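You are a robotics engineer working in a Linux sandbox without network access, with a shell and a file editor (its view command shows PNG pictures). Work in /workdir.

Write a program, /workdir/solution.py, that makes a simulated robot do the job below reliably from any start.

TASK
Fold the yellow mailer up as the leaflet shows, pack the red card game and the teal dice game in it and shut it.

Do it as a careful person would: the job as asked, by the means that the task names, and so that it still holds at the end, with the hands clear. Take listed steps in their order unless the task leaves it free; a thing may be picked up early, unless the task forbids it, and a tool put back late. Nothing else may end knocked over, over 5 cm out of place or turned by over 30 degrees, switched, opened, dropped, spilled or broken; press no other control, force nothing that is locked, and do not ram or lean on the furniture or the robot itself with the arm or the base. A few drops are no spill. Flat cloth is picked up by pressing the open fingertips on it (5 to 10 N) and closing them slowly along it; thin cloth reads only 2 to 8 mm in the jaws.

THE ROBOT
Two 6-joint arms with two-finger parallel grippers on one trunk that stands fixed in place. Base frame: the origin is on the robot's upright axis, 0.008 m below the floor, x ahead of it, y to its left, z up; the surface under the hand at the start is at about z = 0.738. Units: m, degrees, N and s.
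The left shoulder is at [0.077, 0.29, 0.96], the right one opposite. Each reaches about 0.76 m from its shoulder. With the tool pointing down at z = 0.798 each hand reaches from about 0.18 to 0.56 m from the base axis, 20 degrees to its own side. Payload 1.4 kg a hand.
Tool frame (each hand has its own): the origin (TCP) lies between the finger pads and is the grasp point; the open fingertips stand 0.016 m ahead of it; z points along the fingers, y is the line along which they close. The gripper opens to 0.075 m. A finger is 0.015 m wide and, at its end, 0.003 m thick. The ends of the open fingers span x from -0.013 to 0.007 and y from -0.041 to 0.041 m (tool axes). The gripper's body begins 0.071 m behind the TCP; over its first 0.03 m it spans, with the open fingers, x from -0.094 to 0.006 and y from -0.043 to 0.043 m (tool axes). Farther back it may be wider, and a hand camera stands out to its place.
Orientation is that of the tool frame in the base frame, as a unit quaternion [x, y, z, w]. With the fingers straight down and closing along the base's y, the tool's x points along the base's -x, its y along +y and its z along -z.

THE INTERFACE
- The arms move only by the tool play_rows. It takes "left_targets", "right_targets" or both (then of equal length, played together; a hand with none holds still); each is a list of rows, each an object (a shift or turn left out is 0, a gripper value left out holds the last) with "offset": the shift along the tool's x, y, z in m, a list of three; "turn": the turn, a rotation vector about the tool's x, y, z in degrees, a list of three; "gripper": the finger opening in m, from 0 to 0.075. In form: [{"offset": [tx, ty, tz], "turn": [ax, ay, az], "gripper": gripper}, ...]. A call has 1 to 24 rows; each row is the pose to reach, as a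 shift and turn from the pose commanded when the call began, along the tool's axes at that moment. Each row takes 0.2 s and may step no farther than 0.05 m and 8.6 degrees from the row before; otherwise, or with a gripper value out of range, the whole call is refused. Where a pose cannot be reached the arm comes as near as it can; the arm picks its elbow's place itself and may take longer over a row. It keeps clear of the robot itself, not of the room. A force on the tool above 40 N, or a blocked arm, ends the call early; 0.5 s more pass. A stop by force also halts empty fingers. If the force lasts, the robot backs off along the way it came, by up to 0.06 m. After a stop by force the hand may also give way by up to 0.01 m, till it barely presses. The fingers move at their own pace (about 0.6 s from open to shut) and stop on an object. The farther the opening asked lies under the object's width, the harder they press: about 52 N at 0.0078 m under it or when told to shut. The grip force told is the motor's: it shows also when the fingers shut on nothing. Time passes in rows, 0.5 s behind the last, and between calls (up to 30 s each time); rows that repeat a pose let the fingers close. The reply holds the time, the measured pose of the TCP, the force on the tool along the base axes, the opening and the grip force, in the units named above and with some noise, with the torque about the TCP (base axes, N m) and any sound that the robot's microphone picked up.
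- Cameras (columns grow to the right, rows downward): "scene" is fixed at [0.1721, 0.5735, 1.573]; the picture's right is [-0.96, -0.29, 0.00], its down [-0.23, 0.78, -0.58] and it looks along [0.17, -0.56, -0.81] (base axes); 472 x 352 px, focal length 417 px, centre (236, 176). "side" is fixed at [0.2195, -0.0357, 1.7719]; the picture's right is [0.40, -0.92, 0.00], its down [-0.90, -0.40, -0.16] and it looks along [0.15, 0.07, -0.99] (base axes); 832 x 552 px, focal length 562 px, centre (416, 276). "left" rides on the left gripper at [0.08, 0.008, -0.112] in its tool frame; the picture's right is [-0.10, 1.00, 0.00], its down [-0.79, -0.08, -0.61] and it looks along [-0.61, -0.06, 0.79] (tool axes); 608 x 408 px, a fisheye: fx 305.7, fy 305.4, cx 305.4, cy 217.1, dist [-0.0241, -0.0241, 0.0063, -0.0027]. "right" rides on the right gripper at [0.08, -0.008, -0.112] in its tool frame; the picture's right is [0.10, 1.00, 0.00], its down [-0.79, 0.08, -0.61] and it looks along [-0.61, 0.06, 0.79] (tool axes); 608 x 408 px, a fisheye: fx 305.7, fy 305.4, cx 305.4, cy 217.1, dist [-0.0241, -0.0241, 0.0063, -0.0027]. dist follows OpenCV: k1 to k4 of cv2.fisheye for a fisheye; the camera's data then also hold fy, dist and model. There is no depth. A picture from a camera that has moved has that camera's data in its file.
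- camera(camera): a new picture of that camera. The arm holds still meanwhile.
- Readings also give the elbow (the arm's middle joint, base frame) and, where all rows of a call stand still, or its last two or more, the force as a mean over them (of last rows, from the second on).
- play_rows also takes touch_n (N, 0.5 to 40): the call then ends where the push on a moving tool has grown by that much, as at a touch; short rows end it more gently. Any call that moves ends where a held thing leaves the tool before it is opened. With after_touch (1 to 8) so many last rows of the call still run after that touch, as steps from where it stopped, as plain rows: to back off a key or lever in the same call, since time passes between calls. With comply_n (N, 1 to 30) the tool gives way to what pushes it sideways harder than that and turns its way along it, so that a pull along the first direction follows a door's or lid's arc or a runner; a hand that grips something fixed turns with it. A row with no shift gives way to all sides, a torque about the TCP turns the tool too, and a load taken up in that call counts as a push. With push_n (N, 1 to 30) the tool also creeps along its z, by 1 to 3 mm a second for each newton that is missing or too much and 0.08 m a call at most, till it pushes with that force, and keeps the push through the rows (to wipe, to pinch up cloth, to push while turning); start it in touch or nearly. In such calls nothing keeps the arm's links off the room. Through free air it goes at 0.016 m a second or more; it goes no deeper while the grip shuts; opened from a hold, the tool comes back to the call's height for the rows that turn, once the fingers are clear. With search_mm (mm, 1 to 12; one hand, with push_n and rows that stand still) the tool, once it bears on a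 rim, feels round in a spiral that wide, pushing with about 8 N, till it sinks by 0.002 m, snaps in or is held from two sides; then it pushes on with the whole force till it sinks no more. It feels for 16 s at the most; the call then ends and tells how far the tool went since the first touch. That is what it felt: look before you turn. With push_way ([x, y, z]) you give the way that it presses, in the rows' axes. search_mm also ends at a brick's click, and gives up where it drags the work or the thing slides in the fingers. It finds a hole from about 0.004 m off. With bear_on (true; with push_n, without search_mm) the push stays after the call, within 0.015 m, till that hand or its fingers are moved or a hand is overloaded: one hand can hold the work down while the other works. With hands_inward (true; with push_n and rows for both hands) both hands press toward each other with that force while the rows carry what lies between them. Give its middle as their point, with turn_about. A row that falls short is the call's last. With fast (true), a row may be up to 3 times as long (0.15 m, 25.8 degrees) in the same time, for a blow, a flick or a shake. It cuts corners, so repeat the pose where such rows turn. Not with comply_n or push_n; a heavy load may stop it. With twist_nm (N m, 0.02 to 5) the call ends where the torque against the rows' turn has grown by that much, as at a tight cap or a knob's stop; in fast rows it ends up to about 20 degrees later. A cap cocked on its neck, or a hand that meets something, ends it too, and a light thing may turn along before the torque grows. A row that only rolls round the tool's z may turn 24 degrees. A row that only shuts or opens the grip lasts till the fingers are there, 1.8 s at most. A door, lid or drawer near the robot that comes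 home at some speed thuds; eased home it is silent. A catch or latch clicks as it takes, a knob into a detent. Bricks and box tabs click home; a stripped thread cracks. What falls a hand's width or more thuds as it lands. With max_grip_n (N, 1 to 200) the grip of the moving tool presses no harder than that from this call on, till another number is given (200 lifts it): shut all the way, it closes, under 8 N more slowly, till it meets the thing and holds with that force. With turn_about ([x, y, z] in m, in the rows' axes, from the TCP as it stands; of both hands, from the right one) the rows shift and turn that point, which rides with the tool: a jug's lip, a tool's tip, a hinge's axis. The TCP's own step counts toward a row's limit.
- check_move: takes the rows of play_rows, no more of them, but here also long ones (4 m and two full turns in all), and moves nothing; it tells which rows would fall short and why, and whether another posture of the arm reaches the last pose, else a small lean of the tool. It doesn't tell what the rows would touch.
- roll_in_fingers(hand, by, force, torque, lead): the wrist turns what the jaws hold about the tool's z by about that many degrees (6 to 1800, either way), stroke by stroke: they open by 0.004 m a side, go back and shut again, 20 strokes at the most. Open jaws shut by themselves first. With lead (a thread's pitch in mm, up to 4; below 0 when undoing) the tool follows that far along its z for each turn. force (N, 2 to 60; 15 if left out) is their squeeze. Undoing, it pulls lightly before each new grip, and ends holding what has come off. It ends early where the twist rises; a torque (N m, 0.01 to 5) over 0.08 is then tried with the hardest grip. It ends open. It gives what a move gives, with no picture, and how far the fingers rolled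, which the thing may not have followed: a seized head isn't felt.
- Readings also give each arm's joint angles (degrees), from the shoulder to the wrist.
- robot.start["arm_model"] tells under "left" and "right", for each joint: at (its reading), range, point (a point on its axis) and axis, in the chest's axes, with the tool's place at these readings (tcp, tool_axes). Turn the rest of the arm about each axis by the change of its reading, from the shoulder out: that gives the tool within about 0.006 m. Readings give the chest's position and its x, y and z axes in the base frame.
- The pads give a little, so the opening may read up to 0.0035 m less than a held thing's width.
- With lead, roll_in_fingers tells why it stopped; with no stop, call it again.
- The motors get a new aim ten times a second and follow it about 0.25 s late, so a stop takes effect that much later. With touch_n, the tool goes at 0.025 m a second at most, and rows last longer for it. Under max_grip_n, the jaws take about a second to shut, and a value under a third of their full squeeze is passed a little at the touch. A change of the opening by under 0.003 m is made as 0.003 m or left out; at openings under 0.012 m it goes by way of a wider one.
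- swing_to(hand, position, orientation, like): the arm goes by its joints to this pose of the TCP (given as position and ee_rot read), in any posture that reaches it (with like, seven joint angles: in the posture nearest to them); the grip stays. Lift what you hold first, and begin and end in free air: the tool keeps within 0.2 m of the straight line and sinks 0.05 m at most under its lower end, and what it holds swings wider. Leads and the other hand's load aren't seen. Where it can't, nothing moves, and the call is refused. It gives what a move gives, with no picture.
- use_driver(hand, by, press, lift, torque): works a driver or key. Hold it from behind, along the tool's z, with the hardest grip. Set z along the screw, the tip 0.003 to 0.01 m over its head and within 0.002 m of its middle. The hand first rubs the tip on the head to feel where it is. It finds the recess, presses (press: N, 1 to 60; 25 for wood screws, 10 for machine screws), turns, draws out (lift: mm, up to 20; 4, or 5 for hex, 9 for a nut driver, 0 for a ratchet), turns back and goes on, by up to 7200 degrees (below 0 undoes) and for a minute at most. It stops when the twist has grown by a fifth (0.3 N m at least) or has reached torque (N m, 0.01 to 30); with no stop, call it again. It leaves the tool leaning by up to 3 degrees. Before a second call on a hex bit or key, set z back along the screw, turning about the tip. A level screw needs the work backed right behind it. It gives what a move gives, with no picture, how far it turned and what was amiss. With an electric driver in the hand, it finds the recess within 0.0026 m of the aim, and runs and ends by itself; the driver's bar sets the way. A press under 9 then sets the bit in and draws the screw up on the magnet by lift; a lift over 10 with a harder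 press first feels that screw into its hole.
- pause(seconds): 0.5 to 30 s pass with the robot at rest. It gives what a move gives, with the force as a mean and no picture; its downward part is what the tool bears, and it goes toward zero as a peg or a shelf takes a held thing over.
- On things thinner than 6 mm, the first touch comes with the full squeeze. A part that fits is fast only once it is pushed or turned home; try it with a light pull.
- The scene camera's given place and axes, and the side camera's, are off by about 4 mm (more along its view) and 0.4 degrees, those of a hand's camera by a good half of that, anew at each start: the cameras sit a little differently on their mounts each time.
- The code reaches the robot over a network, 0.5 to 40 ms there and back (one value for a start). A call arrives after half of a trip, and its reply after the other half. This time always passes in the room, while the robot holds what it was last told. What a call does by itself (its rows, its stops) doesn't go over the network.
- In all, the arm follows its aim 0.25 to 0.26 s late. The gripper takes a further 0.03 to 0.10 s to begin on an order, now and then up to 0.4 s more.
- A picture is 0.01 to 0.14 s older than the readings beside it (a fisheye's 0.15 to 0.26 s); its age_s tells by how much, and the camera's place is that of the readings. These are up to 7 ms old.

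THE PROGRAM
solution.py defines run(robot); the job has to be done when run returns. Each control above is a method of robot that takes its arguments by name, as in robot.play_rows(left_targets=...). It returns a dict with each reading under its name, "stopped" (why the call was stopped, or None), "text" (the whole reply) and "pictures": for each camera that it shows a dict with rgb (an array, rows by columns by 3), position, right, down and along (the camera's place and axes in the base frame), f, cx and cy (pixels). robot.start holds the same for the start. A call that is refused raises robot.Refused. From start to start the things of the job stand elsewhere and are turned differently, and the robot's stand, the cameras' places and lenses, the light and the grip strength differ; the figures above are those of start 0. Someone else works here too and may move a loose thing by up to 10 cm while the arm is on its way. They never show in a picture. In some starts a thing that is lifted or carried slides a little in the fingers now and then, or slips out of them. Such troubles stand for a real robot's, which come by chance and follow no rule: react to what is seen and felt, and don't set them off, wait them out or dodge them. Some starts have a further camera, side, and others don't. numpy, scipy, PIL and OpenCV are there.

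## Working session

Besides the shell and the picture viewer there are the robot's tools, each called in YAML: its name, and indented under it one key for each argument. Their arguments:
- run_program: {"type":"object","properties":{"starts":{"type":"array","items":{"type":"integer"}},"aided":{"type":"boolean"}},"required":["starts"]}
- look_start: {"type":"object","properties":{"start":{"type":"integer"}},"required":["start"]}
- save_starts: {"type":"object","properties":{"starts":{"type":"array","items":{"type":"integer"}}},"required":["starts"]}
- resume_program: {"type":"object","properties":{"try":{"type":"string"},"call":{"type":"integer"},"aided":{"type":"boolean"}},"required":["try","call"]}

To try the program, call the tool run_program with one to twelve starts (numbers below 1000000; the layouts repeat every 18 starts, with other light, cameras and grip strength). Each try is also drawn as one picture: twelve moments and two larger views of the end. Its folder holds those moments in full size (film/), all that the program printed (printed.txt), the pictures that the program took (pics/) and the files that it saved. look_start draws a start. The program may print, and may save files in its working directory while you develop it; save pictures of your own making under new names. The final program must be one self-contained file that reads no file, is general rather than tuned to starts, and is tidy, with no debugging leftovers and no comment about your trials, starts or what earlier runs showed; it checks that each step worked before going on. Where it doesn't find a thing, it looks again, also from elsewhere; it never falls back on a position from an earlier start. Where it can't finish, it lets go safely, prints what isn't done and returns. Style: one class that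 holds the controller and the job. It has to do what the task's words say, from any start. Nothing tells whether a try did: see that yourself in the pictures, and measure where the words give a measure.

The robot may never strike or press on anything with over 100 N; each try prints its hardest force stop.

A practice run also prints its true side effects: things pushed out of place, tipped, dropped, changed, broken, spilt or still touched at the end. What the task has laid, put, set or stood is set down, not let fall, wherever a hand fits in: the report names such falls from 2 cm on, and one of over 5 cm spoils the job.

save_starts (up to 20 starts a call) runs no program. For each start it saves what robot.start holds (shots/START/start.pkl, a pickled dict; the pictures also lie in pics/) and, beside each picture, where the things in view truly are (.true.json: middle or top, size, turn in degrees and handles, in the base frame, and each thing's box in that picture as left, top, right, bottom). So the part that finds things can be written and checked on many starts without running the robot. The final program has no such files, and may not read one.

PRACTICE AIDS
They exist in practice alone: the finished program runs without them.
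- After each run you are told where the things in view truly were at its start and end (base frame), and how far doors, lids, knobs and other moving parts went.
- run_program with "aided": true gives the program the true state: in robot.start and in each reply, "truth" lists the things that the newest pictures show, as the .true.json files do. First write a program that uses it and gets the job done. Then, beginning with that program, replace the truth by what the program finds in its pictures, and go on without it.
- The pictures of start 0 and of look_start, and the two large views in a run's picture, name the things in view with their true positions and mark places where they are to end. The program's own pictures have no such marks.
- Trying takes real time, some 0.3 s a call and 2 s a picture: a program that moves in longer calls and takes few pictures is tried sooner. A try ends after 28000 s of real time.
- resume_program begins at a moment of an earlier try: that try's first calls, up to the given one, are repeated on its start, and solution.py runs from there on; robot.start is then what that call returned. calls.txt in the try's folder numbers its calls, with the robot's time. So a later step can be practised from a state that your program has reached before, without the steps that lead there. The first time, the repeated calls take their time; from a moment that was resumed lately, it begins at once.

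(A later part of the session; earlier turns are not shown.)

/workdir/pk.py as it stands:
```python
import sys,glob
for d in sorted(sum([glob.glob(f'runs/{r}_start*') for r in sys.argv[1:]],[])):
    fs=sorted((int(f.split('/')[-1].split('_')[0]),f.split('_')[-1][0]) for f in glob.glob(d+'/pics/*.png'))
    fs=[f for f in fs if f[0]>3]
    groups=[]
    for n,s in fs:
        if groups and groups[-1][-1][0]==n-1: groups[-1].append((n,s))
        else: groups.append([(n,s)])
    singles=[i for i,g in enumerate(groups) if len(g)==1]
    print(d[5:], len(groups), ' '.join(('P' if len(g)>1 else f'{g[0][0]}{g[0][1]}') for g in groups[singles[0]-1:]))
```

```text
truly, parts that move: yellow mailer right outer wall turns from 90 (shut) to 0 (open) degrees: 0 at the start, -0.3 to 90.5 on the way, 89.6 at the end; yellow mailer left wall top turns from 90 (shut) to 0 (open) degrees: 0 at the start, -1.8 to 99.3 on the way, 81.6 at the end; yellow mailer left outer wall turns from 90 (shut) to 0 (open) degrees: 0 at the start, -0.1 to 90.5 on the way, 89.6 at the end; yellow mailer left inner wall turns from 90 (shut) to 0 (open) degrees: 0 at the start, -0.2 to 109.2 on the way, 97.6 at the end; yellow mailer right wall top turns from 90 (shut) to 0 (open) degrees: 0 at the start, -1 to 99.2 on the way, 81 at the end; yellow mailer right front ear turns from 90 (shut) to 0 (open) degrees: -0 at the start, -36.6 to 166 on the way, 89.6 at the end; yellow mailer right inner wall turns from 90 (shut) to 0 (open) degrees: 0 at the start, 0 to 109.6 on the way, 98.2 at the end; yellow mailer left back ear turns from 90 (shut) to 0 (open) degrees: 0 at the start, -78.7 to 171.3 on the way, 89.6 at the end
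The mailer is folded, packed and shut.

start 999331: the program ran to its end; ended at 1043 s after 653 calls; force stops 1, the hardest at 40 N; side effects: none; picture: runs/104_start999331/film.png
truly, at the start (base frame, m): yellow mailer middle [0.279, -0.027, 0.728], turned -79.0 degrees; red card game middle [0.395, 0.32, 0.738], turned -63.0 degrees; yellow mailer inside top [0.283, -0.026, 0.73], turned -79.0 degrees; teal dice game middle [0.345, -0.326, 0.739], turned -104.0 degrees; yellow mailer left back ear middle [0.348, 0.107, 0.728], turned to 0.0 degrees (shut 90.0, open 0.0); yellow mailer left lid wing middle [0.443, 0.111, 0.728], turned to 0.0 degrees (shut 90.0, open 0.0); yellow mailer left wall top middle [0.25, 0.126, 0.728], turned to 0.0 degrees (shut 90.0, open 0.0); yellow mailer left outer wall middle [0.256, 0.094, 0.728], turned to 0.0 degrees (shut 90.0, open 0.0); yellow mailer left inner wall middle [0.244, 0.158, 0.728], turned to 0.0 degrees (shut 90.0, open 0.0); yellow mailer back wall middle [0.371, -0.009, 0.728], turned to -0.0 degrees (shut 90.0, open 0.0); yellow mailer lid middle [0.461, 0.008, 0.728], turned to 0.0 degrees (shut 90.0, open 0.0); yellow mailer right outer wall middle [0.303, -0.148, 0.728], turned to 0.0 degrees (shut 90.0, open 0.0); yellow mailer right wall top middle [0.309, -0.18, 0.728], turned to 0.0 degrees (shut 90.0, open 0.0); yellow mailer right back ear middle [0.392, -0.126, 0.728], turned to 0.0 degrees (shut 90.0, open 0.0); yellow mailer right inner wall middle [0.315, -0.212, 0.728], turned to 0.0 degrees (shut 90.0, open 0.0); yellow mailer right front ear middle [0.211, -0.161, 0.728], turned to -0.0 degrees (shut 90.0, open 0.0)
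truly, at the end (base frame, m): yellow mailer middle [0.368, -0.006, 0.728], turned -91.0 degrees; red card game middle [0.378, 0.025, 0.741], turned -2.0 degrees; yellow mailer inside top [0.372, -0.006, 0.73], turned -91.0 degrees; teal dice game middle [0.372, -0.038, 0.742], turned 180.0 degrees; yellow mailer right wall top middle [0.367, -0.096, 0.788], turned to 83.1 degrees (shut 90.0, open 0.0); yellow mailer left wall top middle [0.369, 0.084, 0.788], turned to 86.8 degrees (shut 90.0, open 0.0); yellow mailer right lid wing middle [0.367, -0.089, 0.763], turned to 89.0 degrees (shut 90.0, open 0.0); yellow mailer right outer wall middle [0.367, -0.1, 0.758], turned to 89.6 degrees (shut 90.0, open 0.0); yellow mailer right inner wall middle [0.367, -0.093, 0.759], turned to 96.1 degrees (shut 90.0, open 0.0); yellow mailer left front ear middle [0.333, 0.084, 0.757], turned to 89.6 degrees (shut 90.0, open 0.0); yellow mailer left lid wing middle [0.369, 0.075, 0.763], turned to 91.8 degrees (shut 90.0, open 0.0); yellow mailer right front ear middle [0.331, -0.096, 0.757], turned to 89.6 degrees (shut 90.0, open 0.0); yellow mailer left outer wall middle [0.369, 0.087, 0.758], turned to 89.5 degrees (shut 90.0, open 0.0); yellow mailer left inner wall middle [0.369, 0.08, 0.759], turned to 92.5 degrees (shut 90.0, open 0.0); yellow mailer lid middle [0.368, -0.006, 0.785], turned to 91.3 degrees (shut 90.0, open 0.0); yellow mailer left back ear middle [0.404, 0.084, 0.756], turned to 89.6 degrees (shut 90.0, open 0.0)
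truly, parts that move: yellow mailer left back ear turns from 90 (shut) to 0 (open) degrees: 0 at the start, -77.7 to 165.3 on the way, 89.6 at the end; yellow mailer left lid wing turns from 90 (shut) to 0 (open) degrees: 0 at the start, 0 to 169.2 on the way, 91.8 at the end; yellow mailer left wall top turns from 90 (shut) to 0 (open) degrees: 0 at the start, -1.1 to 98.7 on the way, 86.8 at the end; yellow mailer left outer wall turns from 90 (shut) to 0 (open) degrees: 0 at the start, -2.2 to 90.5 on the way, 89.5 at the end; yellow mailer left inner wall turns from 90 (shut) to 0 (open) degrees: 0 at the start, 0 to 109.3 on the way, 92.5 at the end; yellow mailer back wall turns from 90 (shut) to 0 (open) degrees: -0 at the start, -0 to 162.3 on the way, 90.8 at the end; yellow mailer lid turns from 90 (shut) to 0 (open) degrees: 0 at the start, -64.3 to 91.3 on the way, 91.3 at the end; yellow mailer right outer wall turns from 90 (shut) to 0 (open) degrees: 0 at the start, -0.2 to 90.5 on the way, 89.6 at the end
The mailer is folded, packed and shut.
```

```bash
cd /workdir; python pk.py 104; cmp solution.py solution_104.py && cmp solution.py runs/104_start4821/solution.py && echo same; cat > /tmp/m.py <<'E'
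import glob,cv2,numpy as np
ims=[]
for d in sorted(glob.glob('runs/104_start*')):
    fs=sorted(glob.glob(d+'/pics/*_right.png'),key=lambda f:int(f.split('/')[-1].split('_')[0]))[-2:]
    for f in fs:
        im=cv2.imread(f)[0:250,170:410].copy(); cv2.putText(im,d[14:],(5,240),0,0.6,(255,255,255),2); ims.append(im)
cv2.imwrite('/tmp/m.png',np.vstack([np.hstack(ims[i:i+6]) for i in range(0,24,6)]))
E
python /tmp/m.py
```

```text
104_start17356 41 P 604l P 625l P 634r P 655l P P P P
104_start250007 41 P 514l P 533r 538l P 547l P 570r P 580r P 600r P P P P
104_start333341 36 P 518l P 540r P 549r P 570r P P P P
104_start408113 38 P 523l P 547r P 556r P 578r P P P P
104_start4821 39 P 560l P 582r P 592r P 611r P P P P
104_start512349 39 P 558l P 579r P 589r P 610r P P P P
104_start600015 37 P 530l P 550r P 560r P 582r P P P P
104_start718293 36 P 559l P 583r P 593r P 617r P P P P
104_start777784 41 P 588l P 613l P 622r P 644l P P P P
104_start864202 45 P 568l P 590l P 600r P 620l 625r P 635r P 656l P P P P
104_start90210 44 P 632l P 656r P 665r P 689r P P P P
104_start999331 37 P 547l P 572r P 581r P 602r P P P P
same
```

View /tmp/m.png

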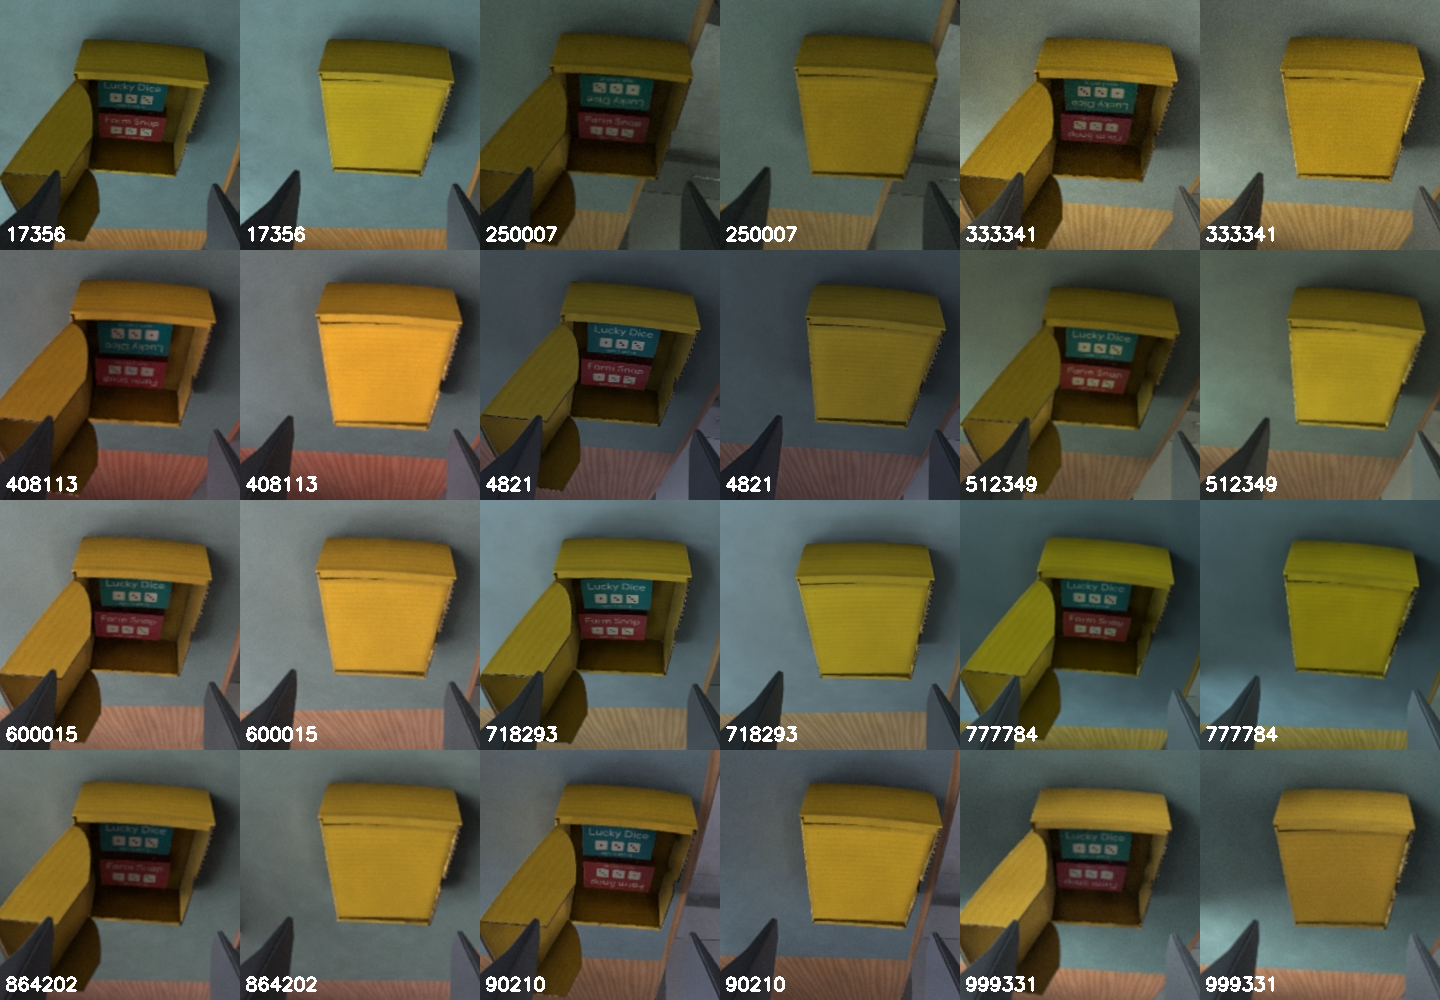

